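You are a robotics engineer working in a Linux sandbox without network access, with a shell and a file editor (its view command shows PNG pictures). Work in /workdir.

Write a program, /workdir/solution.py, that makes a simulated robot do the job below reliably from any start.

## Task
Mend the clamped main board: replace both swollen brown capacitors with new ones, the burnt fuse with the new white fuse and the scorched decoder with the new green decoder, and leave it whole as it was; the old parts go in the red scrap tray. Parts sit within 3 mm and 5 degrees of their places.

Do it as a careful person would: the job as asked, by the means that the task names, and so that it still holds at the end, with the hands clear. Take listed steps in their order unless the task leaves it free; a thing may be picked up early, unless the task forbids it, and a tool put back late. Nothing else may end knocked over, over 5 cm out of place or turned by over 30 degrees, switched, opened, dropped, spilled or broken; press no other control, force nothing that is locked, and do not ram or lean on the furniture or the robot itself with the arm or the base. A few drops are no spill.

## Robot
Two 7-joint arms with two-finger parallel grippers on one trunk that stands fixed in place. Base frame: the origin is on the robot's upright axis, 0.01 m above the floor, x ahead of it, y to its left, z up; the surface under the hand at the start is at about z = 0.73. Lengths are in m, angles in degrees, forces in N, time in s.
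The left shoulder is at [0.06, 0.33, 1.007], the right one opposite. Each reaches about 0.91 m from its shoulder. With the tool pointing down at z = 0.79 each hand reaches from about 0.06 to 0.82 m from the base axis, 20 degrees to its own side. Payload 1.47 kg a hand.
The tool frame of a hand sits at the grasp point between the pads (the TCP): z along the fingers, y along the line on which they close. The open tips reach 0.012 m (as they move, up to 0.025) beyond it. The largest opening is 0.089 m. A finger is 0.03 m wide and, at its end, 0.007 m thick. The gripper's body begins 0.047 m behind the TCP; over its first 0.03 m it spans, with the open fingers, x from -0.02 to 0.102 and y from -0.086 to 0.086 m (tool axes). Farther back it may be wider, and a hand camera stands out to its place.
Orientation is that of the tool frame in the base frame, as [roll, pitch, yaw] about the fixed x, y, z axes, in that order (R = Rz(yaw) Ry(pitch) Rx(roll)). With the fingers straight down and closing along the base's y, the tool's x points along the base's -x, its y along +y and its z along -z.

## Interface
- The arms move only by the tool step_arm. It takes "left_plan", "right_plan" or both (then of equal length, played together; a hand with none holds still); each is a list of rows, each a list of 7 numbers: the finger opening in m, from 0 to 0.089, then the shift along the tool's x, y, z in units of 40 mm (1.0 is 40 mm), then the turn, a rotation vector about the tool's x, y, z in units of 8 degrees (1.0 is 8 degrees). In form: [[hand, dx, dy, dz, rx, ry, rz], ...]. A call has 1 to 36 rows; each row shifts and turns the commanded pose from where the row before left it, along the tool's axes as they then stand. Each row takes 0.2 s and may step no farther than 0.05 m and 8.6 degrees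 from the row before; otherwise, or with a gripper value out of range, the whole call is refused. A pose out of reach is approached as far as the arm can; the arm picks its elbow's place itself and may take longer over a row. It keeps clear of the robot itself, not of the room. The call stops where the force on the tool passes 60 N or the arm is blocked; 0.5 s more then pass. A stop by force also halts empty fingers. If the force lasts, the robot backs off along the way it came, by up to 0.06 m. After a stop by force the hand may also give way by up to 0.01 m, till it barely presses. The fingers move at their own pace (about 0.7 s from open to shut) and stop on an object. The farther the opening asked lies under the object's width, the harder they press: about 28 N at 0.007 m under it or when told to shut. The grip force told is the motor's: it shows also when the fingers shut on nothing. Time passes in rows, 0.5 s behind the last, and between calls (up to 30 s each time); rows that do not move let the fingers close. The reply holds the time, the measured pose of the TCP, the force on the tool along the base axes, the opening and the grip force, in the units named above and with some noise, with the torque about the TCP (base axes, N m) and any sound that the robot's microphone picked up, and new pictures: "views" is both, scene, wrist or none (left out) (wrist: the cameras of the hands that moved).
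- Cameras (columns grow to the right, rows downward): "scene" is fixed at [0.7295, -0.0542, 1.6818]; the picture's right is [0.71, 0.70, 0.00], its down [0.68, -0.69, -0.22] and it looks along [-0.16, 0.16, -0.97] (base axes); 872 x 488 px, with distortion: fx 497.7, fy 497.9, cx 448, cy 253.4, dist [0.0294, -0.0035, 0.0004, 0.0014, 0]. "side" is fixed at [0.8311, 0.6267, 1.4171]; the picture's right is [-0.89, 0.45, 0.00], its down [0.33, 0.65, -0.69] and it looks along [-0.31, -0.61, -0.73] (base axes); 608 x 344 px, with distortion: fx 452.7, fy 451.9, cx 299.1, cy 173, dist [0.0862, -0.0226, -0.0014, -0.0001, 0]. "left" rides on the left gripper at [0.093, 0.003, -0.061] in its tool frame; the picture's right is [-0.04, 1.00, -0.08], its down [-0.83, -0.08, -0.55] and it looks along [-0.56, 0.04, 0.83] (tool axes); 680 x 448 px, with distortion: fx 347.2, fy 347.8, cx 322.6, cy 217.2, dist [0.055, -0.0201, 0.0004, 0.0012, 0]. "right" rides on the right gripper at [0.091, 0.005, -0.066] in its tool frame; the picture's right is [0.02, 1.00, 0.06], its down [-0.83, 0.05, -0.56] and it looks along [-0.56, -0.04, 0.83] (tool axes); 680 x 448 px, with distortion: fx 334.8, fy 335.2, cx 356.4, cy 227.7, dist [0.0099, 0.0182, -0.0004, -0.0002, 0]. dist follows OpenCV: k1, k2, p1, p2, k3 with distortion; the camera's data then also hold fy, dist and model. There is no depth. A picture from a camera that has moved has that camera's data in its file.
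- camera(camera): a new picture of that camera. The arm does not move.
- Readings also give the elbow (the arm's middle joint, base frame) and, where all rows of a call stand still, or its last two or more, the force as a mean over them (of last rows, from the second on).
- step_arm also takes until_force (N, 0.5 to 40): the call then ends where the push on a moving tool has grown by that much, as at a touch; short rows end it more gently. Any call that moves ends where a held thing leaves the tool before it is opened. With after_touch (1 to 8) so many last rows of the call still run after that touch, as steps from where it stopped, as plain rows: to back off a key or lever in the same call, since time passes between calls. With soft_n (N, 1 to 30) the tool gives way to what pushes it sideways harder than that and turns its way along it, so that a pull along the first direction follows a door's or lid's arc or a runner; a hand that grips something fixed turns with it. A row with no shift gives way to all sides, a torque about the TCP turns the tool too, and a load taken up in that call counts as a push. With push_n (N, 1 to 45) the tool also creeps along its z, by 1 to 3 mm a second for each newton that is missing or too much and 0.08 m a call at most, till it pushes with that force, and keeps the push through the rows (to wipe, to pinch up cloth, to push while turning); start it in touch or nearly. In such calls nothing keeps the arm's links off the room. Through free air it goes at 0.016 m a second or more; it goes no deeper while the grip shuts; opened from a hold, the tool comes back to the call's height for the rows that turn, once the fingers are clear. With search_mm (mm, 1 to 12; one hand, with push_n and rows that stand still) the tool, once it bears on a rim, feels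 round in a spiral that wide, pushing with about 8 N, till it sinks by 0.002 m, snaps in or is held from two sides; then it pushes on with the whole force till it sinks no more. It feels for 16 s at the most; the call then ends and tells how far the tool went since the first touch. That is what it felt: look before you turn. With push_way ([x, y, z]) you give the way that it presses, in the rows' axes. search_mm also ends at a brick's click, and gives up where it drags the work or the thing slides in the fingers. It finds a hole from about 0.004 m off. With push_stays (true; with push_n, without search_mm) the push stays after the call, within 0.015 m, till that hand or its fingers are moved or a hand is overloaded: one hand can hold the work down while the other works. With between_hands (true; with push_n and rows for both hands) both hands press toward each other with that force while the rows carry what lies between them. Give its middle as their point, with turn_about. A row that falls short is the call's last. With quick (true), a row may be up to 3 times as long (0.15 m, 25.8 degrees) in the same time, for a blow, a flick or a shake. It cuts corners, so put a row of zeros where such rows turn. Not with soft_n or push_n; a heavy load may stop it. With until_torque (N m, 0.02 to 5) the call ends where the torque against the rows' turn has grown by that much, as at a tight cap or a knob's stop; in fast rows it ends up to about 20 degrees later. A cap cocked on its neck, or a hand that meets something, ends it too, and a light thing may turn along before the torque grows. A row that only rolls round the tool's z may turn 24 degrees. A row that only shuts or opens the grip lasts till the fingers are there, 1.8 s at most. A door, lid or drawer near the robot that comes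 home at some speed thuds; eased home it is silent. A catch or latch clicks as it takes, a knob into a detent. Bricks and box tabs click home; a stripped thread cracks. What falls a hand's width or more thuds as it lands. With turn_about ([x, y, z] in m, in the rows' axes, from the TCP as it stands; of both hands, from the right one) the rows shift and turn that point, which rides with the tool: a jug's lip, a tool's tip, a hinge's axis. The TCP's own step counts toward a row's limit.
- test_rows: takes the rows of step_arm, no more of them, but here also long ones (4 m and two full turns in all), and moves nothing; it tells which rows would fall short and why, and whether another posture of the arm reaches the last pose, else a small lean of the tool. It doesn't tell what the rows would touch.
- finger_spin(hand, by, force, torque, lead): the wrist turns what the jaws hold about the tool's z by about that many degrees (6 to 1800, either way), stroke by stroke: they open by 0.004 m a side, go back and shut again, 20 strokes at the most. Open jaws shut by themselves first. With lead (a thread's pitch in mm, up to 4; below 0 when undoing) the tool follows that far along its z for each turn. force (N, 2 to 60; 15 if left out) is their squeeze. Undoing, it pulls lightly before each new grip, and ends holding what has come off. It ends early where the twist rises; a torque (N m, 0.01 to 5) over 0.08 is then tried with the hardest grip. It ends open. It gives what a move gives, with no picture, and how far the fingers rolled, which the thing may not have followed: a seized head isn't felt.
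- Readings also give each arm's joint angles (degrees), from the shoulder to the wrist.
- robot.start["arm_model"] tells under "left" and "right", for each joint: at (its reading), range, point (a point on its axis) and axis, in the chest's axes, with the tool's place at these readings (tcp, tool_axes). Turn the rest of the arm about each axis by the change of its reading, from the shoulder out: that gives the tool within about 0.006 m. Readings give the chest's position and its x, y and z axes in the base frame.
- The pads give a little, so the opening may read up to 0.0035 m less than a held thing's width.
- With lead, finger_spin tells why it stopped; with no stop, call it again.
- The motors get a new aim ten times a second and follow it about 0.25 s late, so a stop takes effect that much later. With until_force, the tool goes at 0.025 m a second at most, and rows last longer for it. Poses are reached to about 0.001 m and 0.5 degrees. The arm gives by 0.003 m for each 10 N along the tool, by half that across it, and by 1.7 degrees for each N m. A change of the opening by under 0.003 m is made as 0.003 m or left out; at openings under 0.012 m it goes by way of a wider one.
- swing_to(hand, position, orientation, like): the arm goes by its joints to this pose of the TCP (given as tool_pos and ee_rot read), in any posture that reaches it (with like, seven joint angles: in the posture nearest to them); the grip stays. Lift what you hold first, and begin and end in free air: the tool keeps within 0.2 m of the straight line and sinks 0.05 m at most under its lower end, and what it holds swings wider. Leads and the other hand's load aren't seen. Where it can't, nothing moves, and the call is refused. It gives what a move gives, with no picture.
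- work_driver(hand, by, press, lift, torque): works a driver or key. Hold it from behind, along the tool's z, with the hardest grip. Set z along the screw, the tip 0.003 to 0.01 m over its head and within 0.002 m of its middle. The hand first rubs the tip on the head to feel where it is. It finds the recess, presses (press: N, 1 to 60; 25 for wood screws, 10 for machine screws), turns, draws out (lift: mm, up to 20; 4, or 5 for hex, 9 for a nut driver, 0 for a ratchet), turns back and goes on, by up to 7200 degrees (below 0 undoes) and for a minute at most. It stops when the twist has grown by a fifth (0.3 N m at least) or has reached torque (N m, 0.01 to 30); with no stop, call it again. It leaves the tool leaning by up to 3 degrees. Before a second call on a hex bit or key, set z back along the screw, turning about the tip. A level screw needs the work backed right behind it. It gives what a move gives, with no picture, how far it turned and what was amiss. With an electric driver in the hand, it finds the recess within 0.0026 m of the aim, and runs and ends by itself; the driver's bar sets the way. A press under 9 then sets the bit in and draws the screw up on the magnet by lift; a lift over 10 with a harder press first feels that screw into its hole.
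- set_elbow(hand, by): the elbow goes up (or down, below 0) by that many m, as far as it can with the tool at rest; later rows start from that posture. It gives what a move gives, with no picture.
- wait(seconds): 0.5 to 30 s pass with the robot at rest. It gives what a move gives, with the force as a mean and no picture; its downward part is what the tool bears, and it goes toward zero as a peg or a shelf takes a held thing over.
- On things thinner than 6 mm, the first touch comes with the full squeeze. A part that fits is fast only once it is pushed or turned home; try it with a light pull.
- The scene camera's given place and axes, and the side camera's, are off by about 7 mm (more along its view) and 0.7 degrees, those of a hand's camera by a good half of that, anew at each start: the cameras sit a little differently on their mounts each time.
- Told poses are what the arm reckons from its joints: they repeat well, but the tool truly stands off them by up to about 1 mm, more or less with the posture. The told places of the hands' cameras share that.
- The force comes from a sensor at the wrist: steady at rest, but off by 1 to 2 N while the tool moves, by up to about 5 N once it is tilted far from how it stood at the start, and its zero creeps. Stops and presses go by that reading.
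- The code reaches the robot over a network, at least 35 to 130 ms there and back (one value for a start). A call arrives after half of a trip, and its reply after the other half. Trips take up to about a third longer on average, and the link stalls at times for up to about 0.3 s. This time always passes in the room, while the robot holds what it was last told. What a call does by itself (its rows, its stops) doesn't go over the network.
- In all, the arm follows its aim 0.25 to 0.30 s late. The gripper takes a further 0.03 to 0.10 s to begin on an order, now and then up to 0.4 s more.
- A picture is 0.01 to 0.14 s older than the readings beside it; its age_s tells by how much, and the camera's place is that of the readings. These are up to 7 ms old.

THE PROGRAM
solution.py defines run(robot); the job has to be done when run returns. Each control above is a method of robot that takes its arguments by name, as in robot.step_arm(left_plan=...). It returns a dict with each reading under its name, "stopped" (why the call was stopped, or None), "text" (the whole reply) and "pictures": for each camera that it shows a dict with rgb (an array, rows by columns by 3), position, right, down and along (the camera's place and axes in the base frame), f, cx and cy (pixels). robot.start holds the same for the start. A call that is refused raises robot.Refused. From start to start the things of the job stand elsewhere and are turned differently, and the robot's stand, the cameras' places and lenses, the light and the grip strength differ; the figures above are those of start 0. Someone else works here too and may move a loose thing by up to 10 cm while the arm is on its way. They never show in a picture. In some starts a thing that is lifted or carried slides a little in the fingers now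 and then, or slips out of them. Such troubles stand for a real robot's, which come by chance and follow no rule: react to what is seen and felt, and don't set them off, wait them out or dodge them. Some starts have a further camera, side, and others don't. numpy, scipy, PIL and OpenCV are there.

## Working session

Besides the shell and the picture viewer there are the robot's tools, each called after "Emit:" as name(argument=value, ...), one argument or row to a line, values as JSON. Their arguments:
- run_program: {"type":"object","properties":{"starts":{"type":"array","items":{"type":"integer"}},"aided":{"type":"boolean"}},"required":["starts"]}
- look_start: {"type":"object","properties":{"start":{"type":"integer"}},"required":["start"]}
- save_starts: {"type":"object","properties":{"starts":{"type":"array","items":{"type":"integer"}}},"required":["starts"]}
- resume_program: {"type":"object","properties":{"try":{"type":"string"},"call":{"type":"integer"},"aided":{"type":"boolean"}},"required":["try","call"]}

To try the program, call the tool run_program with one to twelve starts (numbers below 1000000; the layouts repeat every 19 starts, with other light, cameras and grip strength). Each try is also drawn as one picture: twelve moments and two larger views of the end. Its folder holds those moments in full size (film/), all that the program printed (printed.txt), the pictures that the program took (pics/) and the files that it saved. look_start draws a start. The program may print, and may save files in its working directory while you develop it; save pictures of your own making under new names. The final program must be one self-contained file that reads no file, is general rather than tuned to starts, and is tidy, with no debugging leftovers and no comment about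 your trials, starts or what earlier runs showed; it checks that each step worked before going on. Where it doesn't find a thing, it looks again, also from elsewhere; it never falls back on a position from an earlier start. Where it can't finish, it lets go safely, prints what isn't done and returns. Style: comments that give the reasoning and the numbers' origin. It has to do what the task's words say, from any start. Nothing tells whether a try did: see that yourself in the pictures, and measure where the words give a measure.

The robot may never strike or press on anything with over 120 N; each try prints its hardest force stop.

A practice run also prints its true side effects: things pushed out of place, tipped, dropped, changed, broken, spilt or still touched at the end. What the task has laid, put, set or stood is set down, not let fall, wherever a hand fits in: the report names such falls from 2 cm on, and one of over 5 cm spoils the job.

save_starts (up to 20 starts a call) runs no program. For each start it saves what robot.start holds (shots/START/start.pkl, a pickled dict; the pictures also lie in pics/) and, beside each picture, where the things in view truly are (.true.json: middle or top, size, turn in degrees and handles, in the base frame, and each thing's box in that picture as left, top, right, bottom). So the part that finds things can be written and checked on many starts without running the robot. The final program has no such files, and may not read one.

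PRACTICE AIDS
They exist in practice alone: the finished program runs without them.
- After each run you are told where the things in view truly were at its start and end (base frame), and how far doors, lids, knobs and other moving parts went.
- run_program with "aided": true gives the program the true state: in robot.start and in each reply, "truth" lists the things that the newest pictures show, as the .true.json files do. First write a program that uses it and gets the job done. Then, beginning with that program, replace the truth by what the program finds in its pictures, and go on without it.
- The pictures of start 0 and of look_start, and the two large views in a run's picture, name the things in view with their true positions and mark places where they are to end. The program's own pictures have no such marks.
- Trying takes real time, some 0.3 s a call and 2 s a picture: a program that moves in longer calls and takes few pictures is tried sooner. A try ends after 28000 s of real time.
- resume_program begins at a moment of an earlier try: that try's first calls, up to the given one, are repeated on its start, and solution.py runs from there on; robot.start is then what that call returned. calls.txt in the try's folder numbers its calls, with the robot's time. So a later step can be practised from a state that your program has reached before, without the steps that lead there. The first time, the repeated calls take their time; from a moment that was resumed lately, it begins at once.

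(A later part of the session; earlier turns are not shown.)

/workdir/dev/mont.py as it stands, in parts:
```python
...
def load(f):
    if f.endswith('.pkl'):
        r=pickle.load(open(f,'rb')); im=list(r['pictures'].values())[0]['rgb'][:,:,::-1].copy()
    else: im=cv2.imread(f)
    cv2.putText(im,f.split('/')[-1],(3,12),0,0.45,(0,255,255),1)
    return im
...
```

View /workdir/pics/m.png

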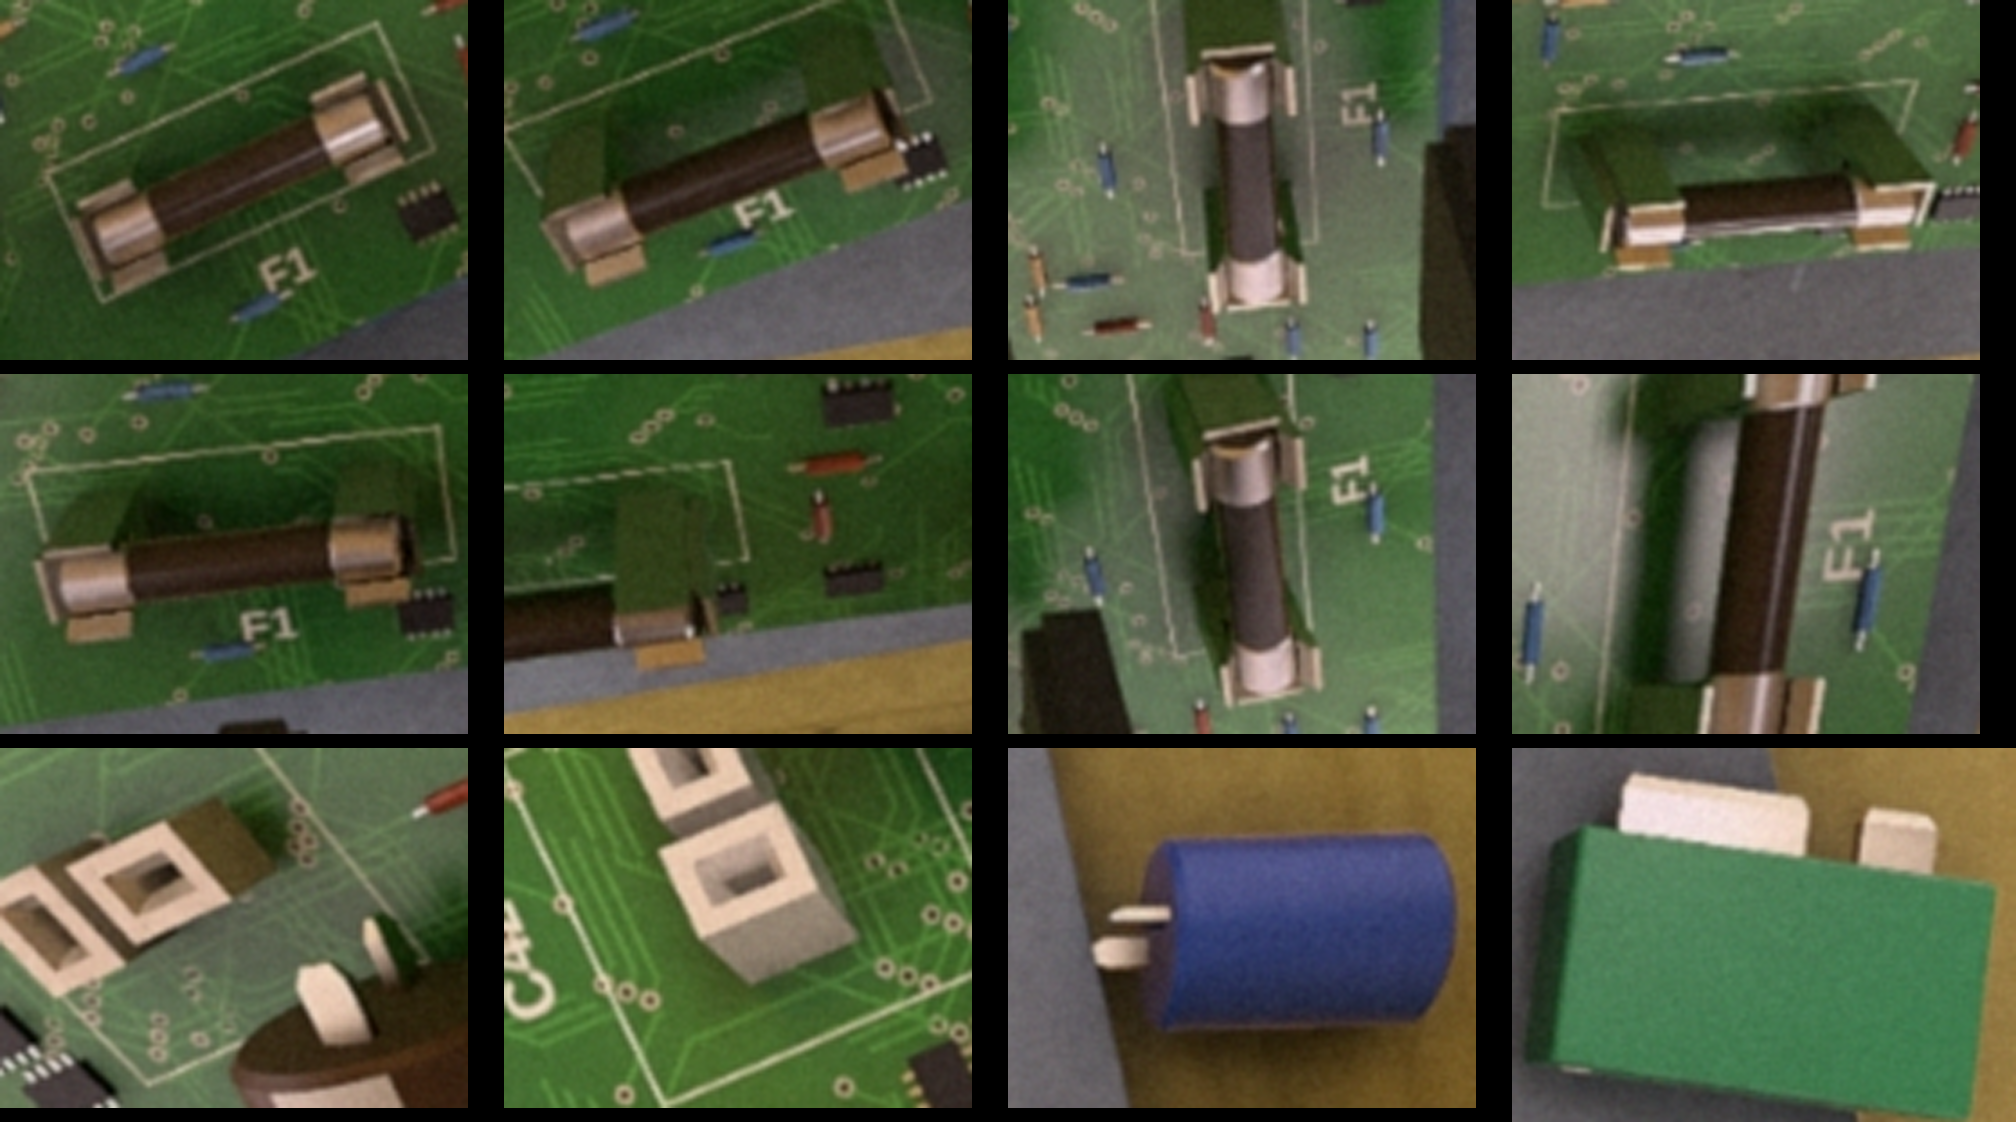

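```bash
cd /workdir; mkdir -p src; cat > src/a_geometry.py <<'E'
import itertools
from functools import lru_cache

import cv2
import numpy as np
from scipy import ndimage
from scipy.optimize import least_squares
from scipy.spatial.transform import Rotation

MM = 0.001
X, Y, Z = np.eye(3)


class Failed(Exception):
    """A step did not work; the message says which."""


# ---------------------------------------------------------------- geometry
# A pose is a 4 x 4 matrix. Angles are in degrees.

def unit(v):
    v = np.asarray(v, float)
    return v / np.linalg.norm(v, axis=-1, keepdims=True)


def pose(rotation=np.eye(3), place=(0, 0, 0)):
    t = np.eye(4)
    t[:3, :3], t[:3, 3] = rotation[:3, :3], place
    return t


def shift(by):
    return pose(place=by)


def turn(axis, angle):
    """The rotation about a unit axis, by Rodrigues' formula."""
    x, y, z = axis
    cross = np.array([[0, -z, y], [z, 0, -x], [-y, x, 0]])
    a = np.radians(angle)
    return pose(np.eye(3) + np.sin(a) * cross + (1 - np.cos(a)) * cross @ cross)


def nudge(six):
    """The pose for a shift in mm and a rotation vector in degrees."""
    return pose(Rotation.from_rotvec(six[3:6], degrees=True).as_matrix(), np.asarray(six[:3]) * MM)


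def inverse(t):
    return pose(t[:3, :3].T, -t[:3, :3].T @ t[:3, 3])


def apply(t, points):
    return np.asarray(points, float) @ t[:3, :3].T + t[:3, 3]


def frame(z, y, place=(0, 0, 0)):
    """The pose with this z axis whose y axis is as near to y as it can be."""
    z = unit(z)
    x = unit(np.cross(y, z))
    return pose(np.column_stack([x, np.cross(z, x), z]), place)


def turn_between(a, b):
    """The rotation vector that takes pose a to pose b, in a's axes."""
    return Rotation.from_matrix(a[:3, :3].T @ b[:3, :3]).as_rotvec(degrees=True)


def blend(a, b, share):
    turned = a @ nudge(np.r_[0, 0, 0, turn_between(a, b) * share])
    return pose(turned, a[:3, 3] + (b[:3, 3] - a[:3, 3]) * share)


def heading(v):
    return np.degrees(np.arctan2(v[1], v[0]))


class Box:
    """A box from corner lo to corner hi in the frame t."""

    def __init__(self, t, lo, hi):
        lo, hi = np.minimum(lo, hi), np.maximum(lo, hi)
        self.t, self.half = t @ shift((lo + hi) / 2), (hi - lo) / 2

    def distance(self, points):
        """From each point to the surface; below 0 inside."""
        out = np.abs((points - self.t[:3, 3]) @ self.t[:3, :3]) - self.half
        return np.linalg.norm(np.maximum(out, 0), axis=-1) + np.minimum(out.max(-1), 0)

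    def corners(self):
        return apply(self.t, np.array(list(itertools.product((-1, 1), repeat=3))) * self.half)

    def surface(self, step):
        axes = [np.linspace(-1, 1, int(np.ceil(2 * h / step)) + 1) for h in self.half]
        grid = np.stack(np.meshgrid(*axes), -1).reshape(-1, 3)
        return apply(self.t, grid[np.abs(grid).max(1) == 1] * self.half)


def gap(points, boxes):
    return min((box.distance(points).min() for box in boxes), default=1.0)


# ---------------------------------------------------------------- the hand

OPEN = 0.089
FINGER_HALF_WIDTH = 0.015


def tip(opening):
    """How far the finger tips stand beyond the TCP. The fingers swing on 54.8 mm links, which
    stand straight at 18 mm of opening; the ends of this arc are the data sheet's 12 and 25 mm."""
    return 0.0246 - 0.0548 + np.sqrt(0.0548 ** 2 - (opening / 2 - 0.009) ** 2)


def hand_boxes(t, opening):
    """The gripper's outline in mm: first both finger ends and both fingers, then what is behind."""
    inner, end = opening / 2 / MM, tip(opening) / MM
    boxes = []
    for wide, near, far, back, front in ((16, 0, 7, 10, 0), (16, 0, 13.5, 41, 10), (15, 3, 24, 72, 41),
                                         (8, 20, 38, 72, 50), (8, 35, 52, 90, 60)):
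        boxes += [((-wide, s * (inner + near), end - back), (wide, s * (inner + far), end - front)) for s in (-1, 1)]
    boxes += [((-28, -55, -80), (28, 55, -47)), ((-40, -55, -170), (40, 55, -80)),      # body
              ((-62, -20, -123), (-30, 20, -80)), ((-55, -55, -300), (55, 55, -170)),   # plug, wrist
              ((68, -22, -104), (112, 22, -56)), ((30, -6, -130), (80, 6, -85))]        # camera, bracket
    return [Box(t, np.array(lo) * MM, np.array(hi) * MM) for lo, hi in boxes]


@lru_cache(None)
def hand_skin(opening):
    boxes = hand_boxes(pose(), opening)
    return np.vstack([box.surface(0.005 if i < 4 else 0.014) for i, box in enumerate(boxes)])


def hand_gap(t, opening, boxes):
    """The free space between a hand at pose t and the boxes."""
    return gap(apply(t, hand_skin(round(opening, 3))), boxes)


def pointing_down(yaw, tilt=0, roll=0):
    """Fingers down, the camera on the side that yaw names. Tilt swings the tips toward that side
    (the camera rises), roll swings them along the line on which they close."""
    return turn(Z, yaw) @ turn(X, 180) @ turn(Y, tilt) @ turn(X, roll)


def placed(attitude, tool_point, place):
    """The pose with this attitude that brings a point of the tool to a place."""
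    return pose(attitude, place - attitude[:3, :3] @ tool_point)
E
cat > src/c_arm.py <<'E'


# ---------------------------------------------------------------- the arms

class Slipped(Failed):
    """What the hand held has left it."""


class Arm:
    """One arm: its kinematics, its readings and its plain moves."""

    def __init__(self, robot, name):
        self.robot, self.name = robot, name
        self.side = 1 if name == "left" else -1
        model = robot.start["arm_model"][name]
        chest = pose(np.array(robot.start["chest axes"]).T, robot.start["chest position"])
        self.zero, self.limits = np.array(model["at"]), np.array(model["range"])
        self.pivots, self.axes = apply(chest, model["point"]), unit(np.array(model["axis"]) @ chest[:3, :3].T)
        self.tool = chest @ pose(np.array(model["tool_axes"]).T, model["tcp"])
        self.shoulder = self.pivots[0]
        self.holding = False
        self.read(robot.start)
        self.aim, self.grip = self.at, min(self.width, OPEN)    # what was last commanded

    def read(self, reply):
        rotation = Rotation.from_euler("xyz", reply[self.name + "_ee_rot"], degrees=True).as_matrix()
        self.at = pose(rotation, reply[self.name + "_tool_pos"])
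        self.force = np.array(reply[self.name + "_force"])
        self.width = reply[self.name + "_grip_width"]
        self.joints = np.array(reply[self.name + "_joint angles"])
        self.heard = str(reply.get("heard") or "")

    def forward(self, joints):
        """The tool's pose, and each joint's pivot and axis, at these joint angles."""
        t, pivots, axes = pose(), [], []
        for pivot, axis, angle in zip(self.pivots, self.axes, joints - self.zero):
            pivots.append(t[:3, :3] @ pivot + t[:3, 3])
            axes.append(t[:3, :3] @ axis)
            step = turn(axis, angle)
            step[:3, 3] = pivot - step[:3, :3] @ pivot
            t = t @ step
        return t @ self.tool, np.array(pivots), np.array(axes)

    def solve(self, target, joints):
        """Joint angles for a pose by damped least squares, or None. Joint 3, which swivels the
        elbow, keeps its angle. A radian weighs as much as 0.3 m, about the hand's length."""
        joints = np.array(joints, float)
        for _ in range(25):
            t, pivots, axes = self.forward(joints)
            miss = np.r_[target[:3, 3] - t[:3, 3], 0.3 * t[:3, :3] @ np.radians(turn_between(t, target))]
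            if np.linalg.norm(miss) < MM:
                joints[6] = (joints[6] + 180) % 360 - 180
                return joints
            jacobian = np.vstack([np.cross(axes, t[:3, 3] - pivots).T, 0.3 * axes.T])
            jacobian[:, 2] = 0
            step = np.degrees(jacobian.T @ np.linalg.solve(jacobian @ jacobian.T + 1e-4 * np.eye(6), miss))
            joints += step * min(1, 30 / np.abs(step[:6]).max())
            joints[:6] = np.clip(joints[:6], *self.limits[:6].T)
        return None

    def at_ease(self, joints):
        """Whether short moves are possible all round: every joint 15 degrees off its limits and
        the elbow bent by 40 degrees (the arm is at full stretch at 23)."""
        return (joints is not None and joints[3] > 40
                and np.all((joints > self.limits[:, 0] + 15) & (joints < self.limits[:, 1] - 15)))

    def posture(self, target):
        """An easy posture for a pose, with the elbow up or swivelled a little, or None."""
        wrist = apply(target @ inverse(self.tool), self.pivots[6] * 1.0) - 0.097 * target[:3, 2] - self.shoulder
        if np.linalg.norm(wrist) > 0.72:     # upper arm 0.298 + forearm 0.351 + wrist offset 0.076
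            return None
        base = -self.side * heading(wrist)
        for swivel in (0, 30, -30):
            found = [self.solve(target, [base + self.side * -swivel, 30, self.side * swivel, 100, 0, bend, 0])
                     for bend in (50, -50)]
            found = [joints for joints in found if self.at_ease(joints) and abs(joints[4]) < 130]
            if found:
                return min(found, key=lambda joints: abs(joints[4]) + 0.3 * abs(joints[6]))
        return None

    def rows(self, targets, step):
        """Rows along straight lines through the targets, within the limits of a row."""
        rows, last = [], self.aim
        for target in targets:
            way, spin = target[:3, 3] - last[:3, 3], turn_between(last, target)
            count = int(max(1, np.ceil(np.linalg.norm(way) / step - 1e-6), np.ceil(np.linalg.norm(spin) / 8)))
            for i in range(count):
                axes = blend(last, target, i / count)[:3, :3]
                rows.append([float(v) for v in (self.grip, *(way @ axes / count / 0.04), *(spin / count / 8))])
            last = target
        return rows

    def check_hold(self, reply):
        if self.holding and (self.width < 2 * MM or "left the tool" in (reply["stopped"] or "")):
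            self.holding = False
            raise Slipped("a part slipped out of the %s hand" % self.name)

    def move(self, *targets, step=0.035, **options):
        """Go through the targets on straight lines. True if a touch (until_force) ended the move."""
        rows = self.rows(targets, step)
        for first in range(0, len(rows), 36):
            reply = self.robot.step_arm(**{self.name + "_plan": rows[first:first + 36]}, **options)
            if reply["stopped"]:
                break
        self.read(reply)
        yielding = "push_n" in options or "soft_n" in options
        off = np.linalg.norm(self.at[:3, 3] - targets[-1][:3, 3]) - 0.5 * MM * np.linalg.norm(self.force)
        short = off > 8 * MM or np.linalg.norm(turn_between(self.at, targets[-1])) > 6
        self.aim = self.at if reply["stopped"] or yielding or short else targets[-1]
        self.check_hold(reply)
        touched = "until_force" in options and "as much as was asked" in (reply["stopped"] or "")
        if not touched and not yielding and (reply["stopped"] or short):
            raise Failed("the %s arm did not get there (%s)" % (self.name, reply["stopped"] or "out of reach"))
        return touched

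    def move_by(self, way, **options):
        return self.move(shift(way) @ self.aim, **options)

    def settle(self, target, within=0.25 * MM):
        """Go to a pose and work off the millimetre that a plain move may miss it by."""
        self.move(target, step=0.015)
        for _ in range(4):
            miss = target[:3, 3] - self.at[:3, 3]
            if np.linalg.norm(miss * [1, 1, 0.4]) < within:
                break
            self.move(blend(self.aim, target @ inverse(self.at) @ self.aim, 0.7))
        self.aim = target

    def set_grip(self, opening):
        self.holding, self.grip = False, float(opening)
        self.move(self.aim)

    def swing(self, target, joints):
        angles = Rotation.from_matrix(target[:3, :3]).as_euler("xyz", degrees=True)
        reply = self.robot.swing_to(hand=self.name, position=target[:3, 3].tolist(), orientation=angles.tolist(),
                                    like=joints.tolist())
        self.read(reply)
        self.aim = self.at if reply["stopped"] else target
        self.check_hold(reply)
        if reply["stopped"]:
            raise Failed("the %s arm was stopped (%s)" % (self.name, reply["stopped"]))
E
cat > dev/log.py <<'E'


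import pickle, time as _time
class Logged:
    def __init__(s,robot): s.r=robot; s.start=robot.start; s.Refused=robot.Refused; s.n=0; s.f=open('log.txt','w'); s.t0=_time.time()
    def note(s,*a): print('#',*a,file=s.f); s.f.flush()
    def __getattr__(s,name):
        def call(**k):
            try: r=getattr(s.r,name)(**k)
            except s.Refused as e: s.note('REFUSED',name,e); raise
            s.n+=1
            h=k.get('hand') or ('left' if 'left_plan' in k else 'right')
            if 'time' in r and h+'_tool_pos' in r:
                o={a:b for a,b in k.items() if a not in('left_plan','right_plan','position','orientation','like','hand','push_way')}
                extra={a:b for a,b in r.items() if not a.startswith(('left','right','chest')) and a not in('text','time','pictures','truth','stopped')}
                st=(r['stopped'] or '').replace('the force on the tool changed by as much as was asked','TOUCH').split('; the commanded')[0]
                print(s.n,r['time'],name[:5],h[0].upper(),len(k.get(h+'_plan',[])),o or '',r[h+'_tool_pos'],'F',r[h+'_force'],'w',r[h+'_grip_width'],'q',[int(a) for a in r[h+'_joint angles']],st,extra or '',file=s.f)
            else: print(s.n,name,k.get('camera') or r['text'],file=s.f)
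            s.f.flush(); s.last=r
            return r
        return call
E
cat > dev/e5.py <<'E'
def thing(r,name): return [t for t in r['truth'] if t['name']==name and 'centre' in t]
def run(robot):
    s=robot.start; robot=Logged(robot); note=robot.note
    L=Arm(robot,'left'); R=Arm(robot,'right')
    B=thing(s,'clamped main board')[0]; k=B['size'][0]/0.1605
    T=pose(turn(Z,B['yaw']),[*B['centre'][:2],B['foot_top_z'][0]+0.0192*k]); by=B['yaw']+90
    def sw(A,t): A.swing(t,A.posture(t))
    def hold(spot,att):
        H=placed(att,[0,0.007,tip(0)],apply(T,spot))
        L.set_grip(0); sw(L,shift([0,0.08,0.12])@H); L.move(shift([0,0,0.06])@H,shift([0,0,0.008])@H); L.move_by([0,0,-0.02],step=0.003,until_force=3)
        L.move(L.aim,L.aim,L.aim,L.aim,push_n=25,push_way=(-L.aim[2,:3]).tolist(),push_stays=True); note(robot.last['text'])
    def trials(A,G,offs,up,push):
        for d,search in offs:
            t=shift(T[:3,:3]@np.r_[d,0]*MM)@G
            A.settle(shift([0,0,up])@t)
            A.move_by([0,0,-up-0.003],step=0.002,until_force=3); z1=A.at[2,3]-G[2,3]; h=A.heard
            way=(-A.aim[2,:3]).tolist()
            if search: A.move(A.aim,A.aim,A.aim,push_n=push,push_way=way,search_mm=search)
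            else: A.move(*[A.aim]*6,push_n=push,push_way=way,soft_n=2)
            print('TRIAL',d,search,'touch',round(z1*1000,1),'end',((A.at[:3,3]-G[:3,3])@T[:3,:3]*1000).round(1),h,A.heard,A.force,robot.last['stopped'])
            pull(A,G,up)
    def pull(A,G,up):
        F=0
        for i in range(1,16):
            A.move(pose(G,[*A.aim[:2,3],A.aim[2,3]+0.002])); F=min(F,A.force[2])
            if A.at[2,3]>G[2,3]+0.004 and A.force[2]>-2: break
        print('  pulled',F,A.heard,A.width); A.move(shift([0,0,up])@G)
    def grasp(A,G,w):
        A.set_grip(w+0.014); A.move(shift([0,0,0.06])@G); A.settle(shift([0,0,0.025])@G); A.settle(G); A.set_grip(0); A.move(A.aim,A.aim,A.aim,soft_n=1); return A.at
    def scrap(A,dx,dy):
        tr=thing(s,'red scrap tray')[0]['centre']
        A.move_by([0,0,0.04]); A.move(pose(A.aim,[tr[0]+dx,tr[1]+dy,A.aim[2,3]])); A.move_by([0,0,-0.14],step=0.005,until_force=3); A.set_grip(A.width+0.012); A.move_by([0,0,0.12])
    c=sorted(thing(s,'swollen brown capacitor'),key=lambda t:t['centre'][0])[0]
    G=placed(pointing_down(by-90,-20),[0,0,tip(0.021)-0.015],np.r_[c['centre'][:2],c['foot_top_z'][1]])
    sw(R,shift([0,-0.1,0.1])@G)
    hold([-0.085,0,0],pointing_down(by,0,-45))
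    G=grasp(R,G,0.021); pull(R,G,0.012)
    trials(R,G,[([0,0],0),([1,0],0),([0,1],0),([-1.6,0],0),([0,-1.6],0),([2,1],4),([-1,2.5],4)],0.012,25)
    scrap(R,0.02,0.02)
    L.move_by([0,0.02,0.1])
    f=thing(s,'burnt fuse')[0]['centre']
    G=placed(pointing_down(by+90,40),[-0.015,0,tip(0.006)],np.array(f)-[0,0,0.004])
    sw(R,shift([0,-0.08,0.12])@G)
    hold([-0.085,0,0],pointing_down(by,0,-45))
    G=grasp(R,G,0.006); pull(R,G,0.012); robot.camera(camera='right')
    trials(R,G,[([0,0],0),([0.8,0],0),([0,1.5],0),([-1.6,0],0),([2,1],4)],0.012,22)
    scrap(R,-0.02,0.0)
E
cat src/a_geometry.py src/c_arm.py dev/log.py dev/e5.py > solution.py; cat src/a_geometry.py src/c_arm.py > /tmp/t.py; cat >> /tmp/t.py <<'E'
import pickle,time
class Rb: start=pickle.load(open('shots/4/start.pkl','rb'))
np.set_printoptions(precision=3,suppress=True)
L=Arm(Rb,'left');R=Arm(Rb,'right')
t=time.time()
for A,a,p in((L,(0,0,-45),[.62,.08,.8]),(R,(-90,-20),[.6,.04,.82]),(R,(90,40),[.58,-.03,.8]),(R,(30,20),[.66,.15,.81]),(R,(30,10),[.67,.154,.81]),(L,(0,15),[.82,.246,.77]),(L,(180,-15),[.82,.246,.77])):
    print(pointing_down(*a)[:3,1:3].T.ravel(),A.posture(pose(pointing_down(*a),p)))
print(time.time()-t,len(hand_skin(0.02)))
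E
python3 /tmp/t.py
```

```text
[ 0.    -0.707  0.707  0.    -0.707 -0.707] [ 11.936  37.673   0.    100.397  62.276  51.399 -33.23 ]
[-1.    -0.     0.    -0.     0.342 -0.94 ] [ 30.116  38.699   0.     90.554  25.55   43.337 102.502]
[ 1.    -0.     0.     0.     0.643 -0.766] [  20.445   32.957    0.     107.001   61.959   43.043 -117.978]
[ 0.5   -0.866  0.     0.296  0.171 -0.94 ] [39.335 58.276  0.    61.021 -4.829 41.049 12.414]
[ 0.5   -0.866  0.     0.15   0.087 -0.985] None
[ 0.    -1.     0.     0.259 -0.    -0.966] [ 6.701 65.522  0.    52.39  -2.355 47.198  8.082]
[ 0.     1.     0.     0.259  0.    -0.966] [  -7.121   69.417   30.      50.662  -36.571   51.985 -159.101]
0.041792869567871094 1806
```

```bash
cd /workdir; sed -i 's/\[0,0.007,tip(0)\]/[0,-0.007,tip(0)]/' dev/e5.py; cat src/a_geometry.py src/c_arm.py dev/log.py dev/e5.py > solution.py
```

```text
(no output)
```

Emit:
run_program(
  starts=[4],
  aided=true,
)

```text
start 4: the program crashed; ended at 46 s after 37 calls; force stops 0; side effects: mb board is still touched; mb can1 old is still touched; picture: runs/006_start4/film.png
truly, at the start (base frame, m): clamped main board middle [0.617, -0.026, 0.768], turned -92.0 degrees; new blue capacitor middle [0.74, -0.036, 0.753], turned 89.0 degrees; new blue capacitor middle [0.784, 0.199, 0.753], turned 166.0 degrees; new white fuse middle [0.547, 0.236, 0.753], turned -108.0 degrees; new green decoder middle [0.516, -0.032, 0.754], turned 20.0 degrees; tin shield cover middle [0.633, -0.074, 0.792], turned -92.0 degrees; swollen brown capacitor middle [0.593, 0.039, 0.793], turned -92.0 degrees; swollen brown capacitor middle [0.649, 0.036, 0.793], turned -92.0 degrees; burnt fuse middle [0.58, -0.023, 0.784], turned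 -92.0 degrees; red scrap tray top [0.645, -0.255, 0.754], turned -89.0 degrees; red scrap tray middle [0.645, -0.255, 0.763], turned -89.0 degrees; slate work mat middle [0.616, -0.017, 0.751], turned -89.0 degrees; blue cloth middle [0.602, -0.528, 0.763], its own corners [[0.733, -0.574, 0.743], [0.687, -0.5, 0.743], [0.537, -0.467, 0.743], [0.473, -0.611, 0.764]], 28% lying open
truly, at the end (base frame, m): clamped main board middle [0.618, -0.027, 0.768], turned -93.0 degrees; new blue capacitor middle [0.74, -0.036, 0.753], turned 89.0 degrees; new blue capacitor middle [0.784, 0.199, 0.753], turned 166.0 degrees; new white fuse middle [0.547, 0.236, 0.753], turned -108.0 degrees; new green decoder middle [0.516, -0.032, 0.754], turned 20.0 degrees; tin shield cover middle [0.633, -0.075, 0.792], turned -93.0 degrees; swollen brown capacitor middle [0.594, 0.038, 0.793], turned -93.0 degrees; swollen brown capacitor middle [0.651, 0.036, 0.793], turned -93.0 degrees; burnt fuse middle [0.581, -0.023, 0.784], turned -93.0 degrees; red scrap tray top [0.645, -0.255, 0.754], turned -89.0 degrees; slate work mat middle [0.616, -0.017, 0.751], turned -89.0 degrees; red scrap tray middle [0.645, -0.255, 0.763], turned -89.0 degrees
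  pulled -13.3 pop 0.0212
TRIAL [0, 0] 0 touch 5.2 end [ 0.3  0.9 -0.1]  snap [-3.7 -2.6 22.3] None
Traceback (most recent call last):
  File "solution.py", line 347, in run
    trials(R,G,[([0,0],0),([1,0],0),([0,1],0),([-1.6,0],0),([0,-1.6],0),([2,1],4),([-1,2.5],4)],0.012,25)
    ~~~~~~^^^^^^^^^^^^^^^^^^^^^^^^^^^^^^^^^^^^^^^^^^^^^^^^^^^^^^^^^^^^^^^^^^^^^^^^^^^^^^^^^^^^^^^^^^^^^^^
  File "solution.py", line 330, in trials
    pull(A,G,up)
    ~~~~^^^^^^^^
  File "solution.py", line 334, in pull
    A.move(pose(G,[*A.aim[:2,3],A.aim[2,3]+0.002])); F=min(F,A.force[2])
    ~~~~~~^^^^^^^^^^^^^^^^^^^^^^^^^^^^^^^^^^^^^^^^^
  File "solution.py", line 260, in move
    raise Failed("the %s arm did not get there (%s)" % (self.name, reply["stopped"] or "out of reach"))
<run_path>.Failed: the right arm did not get there (out of reach)
```

```bash
cd /workdir; grep -v -e "^left" -e "^right" -e ^chest runs/006_start4/log.txt | cut -c1-220
```

```text
1 5.6 swing R 0  [0.5933, -0.0639, 0.9201] F [0.2, -0.4, -0.1] w 0.0888 q [21, 21, 0, 100, 23, 53, 99]  
2 7.1 step_ L 1  [0.4417, 0.1385, 1.0086] F [0.0, 0.1, 0.1] w 0.0 q [46, -10, -18, 120, -3, 69, -150]  
3 10.3 swing L 0  [0.6205, 0.1514, 0.9162] F [-0.2, -0.2, 0.3] w 0.0 q [4, 25, -1, 99, 51, 65, -26]  
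4 12.1 step_ L 5  [0.6203, 0.0706, 0.8036] F [-0.3, -0.1, 0.0] w 0.0 q [9, 38, 4, 98, 58, 51, -31]  
5 13.7 step_ L 7 {'until_force': 3} [0.6203, 0.071, 0.7958] F [-0.4, -0.1, 1.0] w 0.0 q [9, 39, 4, 98, 58, 50, -32] stopped in row 5 (left hand): TOUCH {'stopped in row 5 (left hand)': "the force on the tool changed by a
6 15.1 step_ L 4 {'push_n': 25, 'push_stays': True} [0.6206, 0.071, 0.7956] F [-13.3, 5.8, 26.4] w 0.0 q [8, 39, 4, 98, 58, 51, -32]  
# time: 15.1
7 17.1 step_ R 1  [0.5923, -0.0645, 0.9198] F [0.1, -0.2, 0.3] w 0.0349 q [21, 21, 0, 100, 23, 52, 99]  
8 18.6 step_ R 4  [0.5927, 0.0362, 0.8797] F [0.2, -0.7, 0.0] w 0.0349 q [28, 31, 1, 91, 21, 47, 108]  
9 19.8 step_ R 3  [0.5924, 0.0358, 0.8442] F [-0.2, -0.1, 0.1] w 0.0349 q [28, 34, 2, 93, 23, 43, 106]  
10 20.6 step_ R 1  [0.5931, 0.0357, 0.8448] F [-0.1, -0.2, 0.1] w 0.0349 q [28, 34, 2, 93, 23, 43, 106]  
11 21.7 step_ R 2  [0.5935, 0.0359, 0.8203] F [0.1, -0.3, 0.1] w 0.0349 q [28, 37, 2, 93, 23, 40, 105]  
12 22.5 step_ R 1  [0.5932, 0.0359, 0.8204] F [0.0, -0.3, 0.1] w 0.0349 q [28, 37, 2, 93, 23, 40, 105]  
13 23.3 step_ R 1  [0.5924, 0.0359, 0.8199] F [0.1, -0.3, 0.2] w 0.0349 q [28, 36, 2, 93, 23, 40, 105]  
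14 24.1 step_ R 1  [0.5925, 0.0359, 0.82] F [0.0, -0.3, 0.1] w 0.0349 q [28, 36, 2, 93, 23, 40, 105]  
15 25.0 step_ R 1  [0.5928, 0.0347, 0.8201] F [0.1, 0.0, 0.3] w 0.0349 q [28, 37, 2, 93, 24, 41, 105]  
16 26.0 step_ R 1  [0.5931, 0.0357, 0.8196] F [1.6, 1.6, 0.1] w 0.0212 q [28, 37, 2, 93, 24, 41, 105]  
17 27.2 step_ R 3 {'soft_n': 1} [0.5933, 0.0357, 0.8196] F [-0.3, 0.5, 0.1] w 0.0212 q [28, 37, 2, 93, 24, 41, 105]  
18 28.1 step_ R 1  [0.5932, 0.0357, 0.8196] F [2.0, 1.4, -3.9] w 0.0212 q [28, 37, 2, 93, 24, 41, 105]  
19 28.9 step_ R 1  [0.5934, 0.0357, 0.8196] F [2.3, 2.1, -6.5] w 0.0212 q [28, 37, 2, 93, 24, 41, 105]  
20 29.8 step_ R 1  [0.5932, 0.0357, 0.8196] F [5.0, 3.3, -10.2] w 0.0212 q [28, 37, 2, 93, 24, 41, 105]  
21 30.6 step_ R 1  [0.5933, 0.0357, 0.8197] F [5.2, 4.1, -12.4] w 0.0212 q [28, 37, 2, 93, 24, 41, 105]  
22 31.4 step_ R 1  [0.5934, 0.0355, 0.8219] F [6.2, 4.0, -13.3] w 0.0212 q [28, 36, 2, 93, 23, 41, 105]  
23 32.2 step_ R 1  [0.5937, 0.0363, 0.8323] F [0.1, -0.1, -0.1] w 0.0212 q [28, 36, 2, 93, 23, 42, 105]  {'heard': 'pop'}
24 33.1 step_ R 1  [0.5935, 0.0362, 0.8318] F [0.1, -0.2, -0.2] w 0.0212 q [28, 36, 2, 93, 23, 42, 105]  
25 33.9 step_ R 1  [0.5935, 0.0362, 0.8319] F [0.1, -0.2, 0.0] w 0.0212 q [28, 36, 2, 93, 23, 42, 105]  
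26 34.7 step_ R 1  [0.5935, 0.0362, 0.8319] F [0.1, -0.1, -0.1] w 0.0212 q [28, 36, 2, 93, 23, 42, 105]  
27 35.5 step_ R 1  [0.5929, 0.0348, 0.8312] F [-0.3, -0.1, -0.2] w 0.0212 q [28, 36, 2, 93, 23, 42, 105]  
28 36.4 step_ R 1  [0.593, 0.036, 0.8319] F [0.0, -0.1, -0.1] w 0.0212 q [28, 36, 2, 93, 23, 42, 105]  
29 37.2 step_ R 1  [0.5938, 0.0358, 0.8315] F [-0.1, -0.1, -0.2] w 0.0212 q [28, 36, 2, 93, 23, 42, 105]  
30 39.1 step_ R 8 {'until_force': 3} [0.5942, 0.0352, 0.8248] F [1.7, 0.3, -0.8] w 0.0212 q [28, 36, 2, 93, 24, 42, 105] stopped in row 6 (right hand): TOUCH {'stopped in row 6 (right hand)': "the force on the tool chang
31 40.9 step_ R 6 {'push_n': 25, 'soft_n': 2} [0.5942, 0.0354, 0.8195] F [-3.7, -2.6, 22.3] w 0.0212 q [28, 37, 2, 93, 24, 41, 105]  {'heard': 'snap'}
32 41.8 step_ R 1  [0.5941, 0.0354, 0.8195] F [-2.1, -1.4, 18.8] w 0.0212 q [28, 37, 2, 93, 24, 41, 105]  
33 42.6 step_ R 1  [0.5941, 0.0354, 0.8195] F [-0.7, -0.7, 16.3] w 0.0212 q [28, 37, 2, 93, 24, 41, 105]  
34 43.4 step_ R 1  [0.5942, 0.0354, 0.8195] F [0.7, 0.2, 13.1] w 0.0212 q [28, 37, 2, 93, 24, 41, 105]  
35 44.2 step_ R 1  [0.5942, 0.0354, 0.8195] F [2.3, 1.4, 10.1] w 0.0212 q [28, 37, 2, 93, 24, 41, 104]  
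36 45.0 step_ R 1  [0.5942, 0.0353, 0.8195] F [3.7, 2.3, 7.1] w 0.0212 q [28, 37, 2, 93, 24, 41, 104]  
37 45.9 step_ R 1  [0.5942, 0.0353, 0.8195] F [5.2, 3.3, 4.1] w 0.0212 q [28, 37, 2, 93, 24, 41, 104]  
```

```bash
cd /workdir; python3 - <<'E'
s=open('dev/log.py').read()
s=s.replace("not a.startswith(('left','right','chest'))","not a.startswith(('left','right','chest','stopped'))")
open('dev/log.py','w').write(s)
E
cat > dev/e6.py <<'E'
def thing(r,name): return [t for t in r['truth'] if t['name']==name and 'centre' in t]
def run(robot):
    s=robot.start; robot=Logged(robot); note=robot.note
    np.set_printoptions(precision=1,suppress=True,linewidth=200)
    L=Arm(robot,'left'); R=Arm(robot,'right')
    def sw(A,t): A.swing(t,A.posture(t))
    G=pose(pointing_down(0,0),[0.68,-0.33,0.9]); sw(R,G)
    err=lambda:(R.at[:3,3]-R.aim[:3,3])*1000
    for ax in(Y,Z):
        o=[]
        for d in [0.3]*6+[-0.3]*8:
            R.move_by(ax*d*MM); o.append(err()@ax)
        print(ax,np.array(o))
    rng=np.random.default_rng(0); D=rng.normal(size=(5,3))*0.01
    for mode in('fast','slow','still','dither','swing'):
        o=[]
        for d in D:
            R.move(shift(d)@G)
            if mode=='fast': R.move(G)
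            if mode=='slow': R.move(*[shift(d*f)@G for f in(.5,.25,.12,.06,.03,.01,0)])
            if mode=='still': R.move(*[G]*10)
            if mode=='dither': R.move(*[shift(np.array([1,1,1])*f*MM)@G for f in(0,2,2,-1.6,-1.6,1.2,1.2,-.9,-.9,.6,.6,-.3,-.3,0)])
            if mode=='swing': R.swing(G,R.joints)
            o.append(err())
        print(mode,*o)
    print(robot.test_rows(right_plan=[[0.05,0,0,-1,0,0,0],[0.05,10,0,0,0,0,0]]))
    print(robot.test_rows(right_plan=[[0.05,0,0,-1,0,0,0]]))
    data=[]
    zt=thing(s,'slate work mat')[0]['foot_top_z'][0]
    for A,att,p in((R,(0,0,0),[0.43,-0.25]),(R,(20,25,0),[0.78,-0.16]),(L,(0,0,-40),[0.46,0.08]),(L,(0,0,0),[0.72,0.38])):
        A.set_grip(0); H=placed(pointing_down(*att),[0,0,0.024],np.array([*p,zt]))
        sw(A,shift([0,0,0.14])@H); A.move(shift([0,0,0.012])@H)
        def rec(): data.append((A.name,A.aim,A.at,A.joints,A.force,np.array(robot.last[A.name+'_moment'])))
        rec()
        while A.force[2]<22: A.move_by([0,0,-0.003]); rec()
        H=A.aim
        for i in range(8): A.move(H@nudge(rng.normal(size=6)*[1.2,1.2,1.2,.3,.3,.3])); rec()
        A.move_by([0,0,0.16]); rec()
    pickle.dump(data,open('stiff.pkl','wb'))
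E
cat src/a_geometry.py src/c_arm.py dev/log.py dev/e6.py > solution.py
```

```text
(no output)
```

Emit:
run_program(
  starts=[4],
  aided=true,
)

```text
start 4: the program ran to its end; ended at 178 s after 160 calls; force stops 0; side effects: none; picture: runs/007_start4/film.png
truly, at the start (base frame, m): clamped main board middle [0.617, -0.026, 0.768], turned -92.0 degrees; new blue capacitor middle [0.74, -0.036, 0.753], turned 89.0 degrees; new blue capacitor middle [0.784, 0.199, 0.753], turned 166.0 degrees; new white fuse middle [0.547, 0.236, 0.753], turned -108.0 degrees; new green decoder middle [0.516, -0.032, 0.754], turned 20.0 degrees; tin shield cover middle [0.633, -0.074, 0.792], turned -92.0 degrees; swollen brown capacitor middle [0.593, 0.039, 0.793], turned -92.0 degrees; swollen brown capacitor middle [0.649, 0.036, 0.793], turned -92.0 degrees; burnt fuse middle [0.58, -0.023, 0.784], turned -92.0 degrees; red scrap tray top [0.645, -0.255, 0.754], turned -89.0 degrees; red scrap tray middle [0.645, -0.255, 0.763], turned -89.0 degrees; slate work mat middle [0.616, -0.017, 0.751], turned -89.0 degrees; blue cloth middle [0.602, -0.528, 0.763], its own corners [[0.733, -0.574, 0.743], [0.687, -0.5, 0.743], [0.537, -0.467, 0.743], [0.473, -0.611, 0.764]], 28% lying open
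truly, at the end (base frame, m): clamped main board middle [0.617, -0.026, 0.768], turned -92.0 degrees; new blue capacitor middle [0.74, -0.036, 0.753], turned 89.0 degrees; new blue capacitor middle [0.784, 0.199, 0.753], turned 166.0 degrees; new white fuse middle [0.547, 0.236, 0.753], turned -108.0 degrees; new green decoder middle [0.516, -0.032, 0.754], turned 20.0 degrees; tin shield cover middle [0.633, -0.074, 0.792], turned -92.0 degrees; swollen brown capacitor middle [0.593, 0.039, 0.793], turned -92.0 degrees; swollen brown capacitor middle [0.649, 0.036, 0.793], turned -92.0 degrees; burnt fuse middle [0.58, -0.023, 0.784], turned -92.0 degrees; red scrap tray top [0.645, -0.255, 0.754], turned -89.0 degrees; red scrap tray middle [0.645, -0.255, 0.763], turned -89.0 degrees; slate work mat middle [0.616, -0.017, 0.751], turned -89.0 degrees; blue cloth middle [0.602, -0.528, 0.763], its own corners [[0.733, -0.574, 0.743], [0.687, -0.5, 0.743], [0.537, -0.467, 0.743], [0.473, -0.611, 0.764]], 28% lying open
67, -0.479, 0.768]], 'top_z': 0.816, 'own_corners': [[0.733, -0.574, 0.743], [0.687, -0.5, 0.743], [0.537, -0.467, 0.743], [0.473, -0.611, 0.764]], 'lies_open': 0.28}, {'name': 'slate work mat', 'centre': [0.616, -0.017, 0.751], 'size': [0.642, 0.204, 0.018], 'yaw': -89.0, 'tilt': 0, 'foot_top_z': [0.742, 0.761]}], 'pictures': {}}
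{'stopped': None, 'text': 'every row is in reach', 'every row is in reach': '', 'truth': [{'name': 'clamped main board', 'centre': [0.617, -0.026, 0.768], 'size': [0.206, 0.128, 0.037], 'yaw': -92.0, 'tilt': 0, 'foot_top_z': [0.75, 0.787]}, {'name': 'new blue capacitor', 'centre': [0.74, -0.036, 0.753], 'size': [0.021, 0.021, 0.035], 'yaw': 89.0, 'tilt': 90, 'foot_top_z': [0.742, 0.763]}, {'name': 'new blue capacitor', 'centre': [0.784, 0.199, 0.753], 'size': [0.021, 0.021, 0.035], 'yaw': 166.0, 'tilt': 90, 'foot_top_z': [0.741, 0.765]}, {'name': 'new white fuse', 'centre': [0.547, 0.236, 0.753], 'size': [0.031, 0.006, 0.006], 'yaw': -108.0, 'tilt': 0, 'foot_top_z': [0.75, 0.756]}, {'name': 'new green decoder', 'centre': [0.516, -0.032, 0.754], 'size': [0.039, 0.008, 0.029], 'yaw': 20.0, 'tilt': 90, 'foot_top_z': [0.75, 0.758]}, {'name': 'tin shield cover', 'centre': [0.633, -0.074, 0.792], 'size': [0.058, 0.041, 0.034], 'yaw': -92.0, 'tilt': 0, 'foot_top_z': [0.775, 0.809]}, {'name': 'swollen brown capacitor', 'centre': [0.593, 0.039, 0.793], 'size': [0.021, 0.021, 0.035], 'yaw': -92.0, 'tilt': 0, 'foot_top_z': [0.775, 0.811]}, {'name': 'swollen brown capacitor', 'centre': [0.649, 0.036, 0.793], 'size': [0.021, 0.021, 0.035], 'yaw': -92.0, 'tilt': 0, 'foot_top_z': [0.775, 0.811]}, {'name': 'burnt fuse', 'centre': [0.58, -0.023, 0.784], 'size': [0.031, 0.006, 0.006], 'yaw': -92.0, 'tilt': 0, 'foot_top_z': [0.781, 0.787]}, {'name': 'red scrap tray', 'top': [0.645, -0.255, 0.754], 'size': [0.126, 0.104], 'yaw': -89.0}, {'name': 'red scrap tray', 'centre': [0.645, -0.255, 0.763], 'size': [0.132, 0.11, 0.026], 'yaw': -89.0, 'tilt': 0, 'foot_top_z': [0.75, 0.776]}, {'name': 'blue cloth', 'centre': [0.602, -0.528, 0.763], 'corners': [[0.543, -0.439, 0.751], [0.473, -0.611, 0.764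], [0.733, -0.574, 0.743], [0.667, -0.479, 0.768]], 'top_z': 0.816, 'own_corners': [[0.733, -0.574, 0.743], [0.687, -0.5, 0.743], [0.537, -0.467, 0.743], [0.473, -0.611, 0.764]], 'lies_open': 0.28}, {'name': 'slate work mat', 'centre': [0.616, -0.017, 0.751], 'size': [0.642, 0.204, 0.018], 'yaw': -89.0, 'tilt': 0, 'foot_top_z': [0.742, 0.761]}], 'pictures': {}}
```

```bash
cd /workdir; cut -c1-420 runs/007_start4/printed.txt | head -8; cat src/a_geometry.py src/c_arm.py > /tmp/t.py; cat >> /tmp/t.py <<'E'
import pickle,time
class Rb: start=pickle.load(open('shots/4/start.pkl','rb'))
np.set_printoptions(precision=2,suppress=True,linewidth=200)
A={h:Arm(Rb,h) for h in('left','right')}
D=pickle.load(open('runs/007_start4/stiff.pkl','rb'))
M=[];b=[];W=np.array([1000]*3+[300]*3)
for h,aim,at,q,F,Mo in D:
    t,P,ax=A[h].forward(q); J=np.vstack([np.cross(ax,t[:3,3]-P).T,ax.T])
    e=np.r_[at[:3,3]-aim[:3,3],aim[:3,:3]@np.radians(turn_between(aim,at))]
    M.append(W[:,None]*J*(J.T@np.r_[F,Mo])); b.append(W*e)
c=np.linalg.lstsq(np.vstack(M),np.concatenate(b),rcond=None)[0]; print(1/c)
for i in range(0,len(D),5): print(D[i][0],D[i][4],D[i][5],b[i],b[i]-M[i]@c)
E
python3 /tmp/t.py
```

```text
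[0. 1. 0.] [ 0.1 -0.2 -0.5  0.3 -0.2 -0.5 -0.2  0.1  0.4 -0.5  0.   0.2  0.5 -0.4]
[0. 0. 1.] [ 0.1 -0.2 -0.5  0.3  0.  -0.3  0.   0.3  0.6 -0.3  0.1  0.4 -0.3 -0. ]
fast [ 0.   0.6 -0.3] [0.2 0.4 0.6] [-0.3 -0.1 -0.5] [ 0.2 -0.1  0.6] [-0.4  0.4  0.4]
slow [ 0.3  0.3 -0.4] [ 0.  -0.4  0.3] [ 0.1 -0.4  0. ] [-0.3 -0.2 -0.5] [-0.5  0.1 -0.5]
still [ 0.1  0.  -0.6] [ 0.2 -0.2 -0.4] [-0.4  0.2 -0.5] [-0.5  0.2  0.1] [-0.8  0.   0.2]
dither [-0.2  0.1  0.1] [-0.1  0.2 -0.2] [-0.2  0.1  0.3] [0.1 0.2 0.1] [-0.4 -0.3  0. ]
swing [0.8 0.5 0. ] [0.1 0.1 0.8] [ 0.   0.3 -0.2] [ 0.3  0.5 -0.2] [ 0.1  0.3 -0.3]
{'stopped': None, 'text': 'right hand would fall short: row 2 (row 2: the arm is stretched; short by 0.32 m and 0.0 degrees; no clear posture reaches the last pose from here)', 'right hand would fall short': 'row 2 (row 2: the arm is stretched; short by 0.32 m and 0.0 degrees; no clear posture reaches the last pose from here)', 'truth': [{'name': 'clamped main board', 'centre': [0.617, -0.026, 0.768], 'size': [0.206,
[ 247.3   349.6  -255.97 -241.01  121.08  252.65   41.16]
right [0.1 0.3 0.3] [-0.03  0.03  0.  ] [-0.1   0.   -0.2  -1.05  1.57  1.05] [ 0.09  0.05 -0.16 -1.03  1.53  1.05]
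right [-4.6 -0.9 10.3] [-0.03 -0.01  0.  ] [ 0.3   0.3   4.   -1.05 -0.53  1.05] [-0.09  0.27  1.75 -1.25  0.73  1.03]
right [-8.9 -2.6 24.6] [-0.03  0.22  0.04] [ 1.41 -0.15 10.26 -0.51 -1.38  0.8 ] [ 1.79  0.01  5.51 -0.94  1.15  0.39]
right [-10.3  -4.   23. ] [-0.02 -0.02  0.04] [-0.34 -0.82  9.21 -1.42 -1.82 -0.93] [-1.48 -1.07  4.03 -1.94  1.04 -1.47]
right [-3.3 -1.1  6.8] [0.   0.16 0.01] [ 0.33  0.17  4.95  0.62 -0.33  0.22] [-0.01  0.55 -0.27  0.19  1.3   0.55]
right [-14.4  -3.3  24.9] [-0.07  0.52 -0.01] [ 0.73  0.27 19.75  0.72 -1.97  0.52] [-0.93  0.8   0.35 -0.3   4.27  1.19]
right [-20.9  -5.3  28.2] [-0.16  0.69 -0.05] [-0.89 -1.26 20.93 -0.28  1.42 -0.65] [-4.21 -1.04 -1.52 -2.02  8.46  0.26]
left [ 0.3 -0.2  0.5] [ 0.07  0.03 -0.01] [ 0.6  -0.03 -0.49 -0.52 -0.52 -0.  ] [ 0.96 -0.14 -0.47 -0.54 -0.7  -0.12]
left [-5.6  2.  14.1] [-0.06  0.17 -0.02] [ 0.1  -0.03  6.31 -2.09  0.   -0.52] [-0.12  1.22  0.9   0.41  1.21 -0.79]
left [-5.4  3.  23.6] [-0.14  0.3  -0.25] [ 1.81 -0.44 11.51 -4.05 -1.31 -2.  ] [ 4.16  0.52  3.55 -0.24  0.05 -2.29]
left [-8.1  2.5 24.5] [-0.16  0.09 -0.15] [ 0.91 -1.08 10.76 -4.14 -0.81 -1.83] [ 2.15  0.39  1.84 -0.06  1.6  -1.34]
left [ 0.1 -0.1 -0.3] [0.01 0.02 0.01] [ 0.    0.4  -0.1   0.52  1.05 -0.52] [-0.02  0.46  0.1   0.51  0.98 -0.58]
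left [-9.6 -0.9 17.3] [-0.02  0.22  0.  ] [ 0.8   0.2  12.3   0.52 -0.   -0.52] [ 0.67  0.33  0.8   0.34  2.35 -0.49]
left [-12.1  -2.8  21.8] [-0.05  0.4   0.04] [ 0.17 -1.62 15.01  0.32 -1.64  0.44] [-0.07 -0.53  0.53 -0.21  1.19  0.34]
left [ 0.2 -0.2  0.3] [0.02 0.03 0.01] [-0.16 -0.13  0.48 -0.22 -0.23  0.78] [-0.1   0.07  0.37 -0.23 -0.2   0.76]
```

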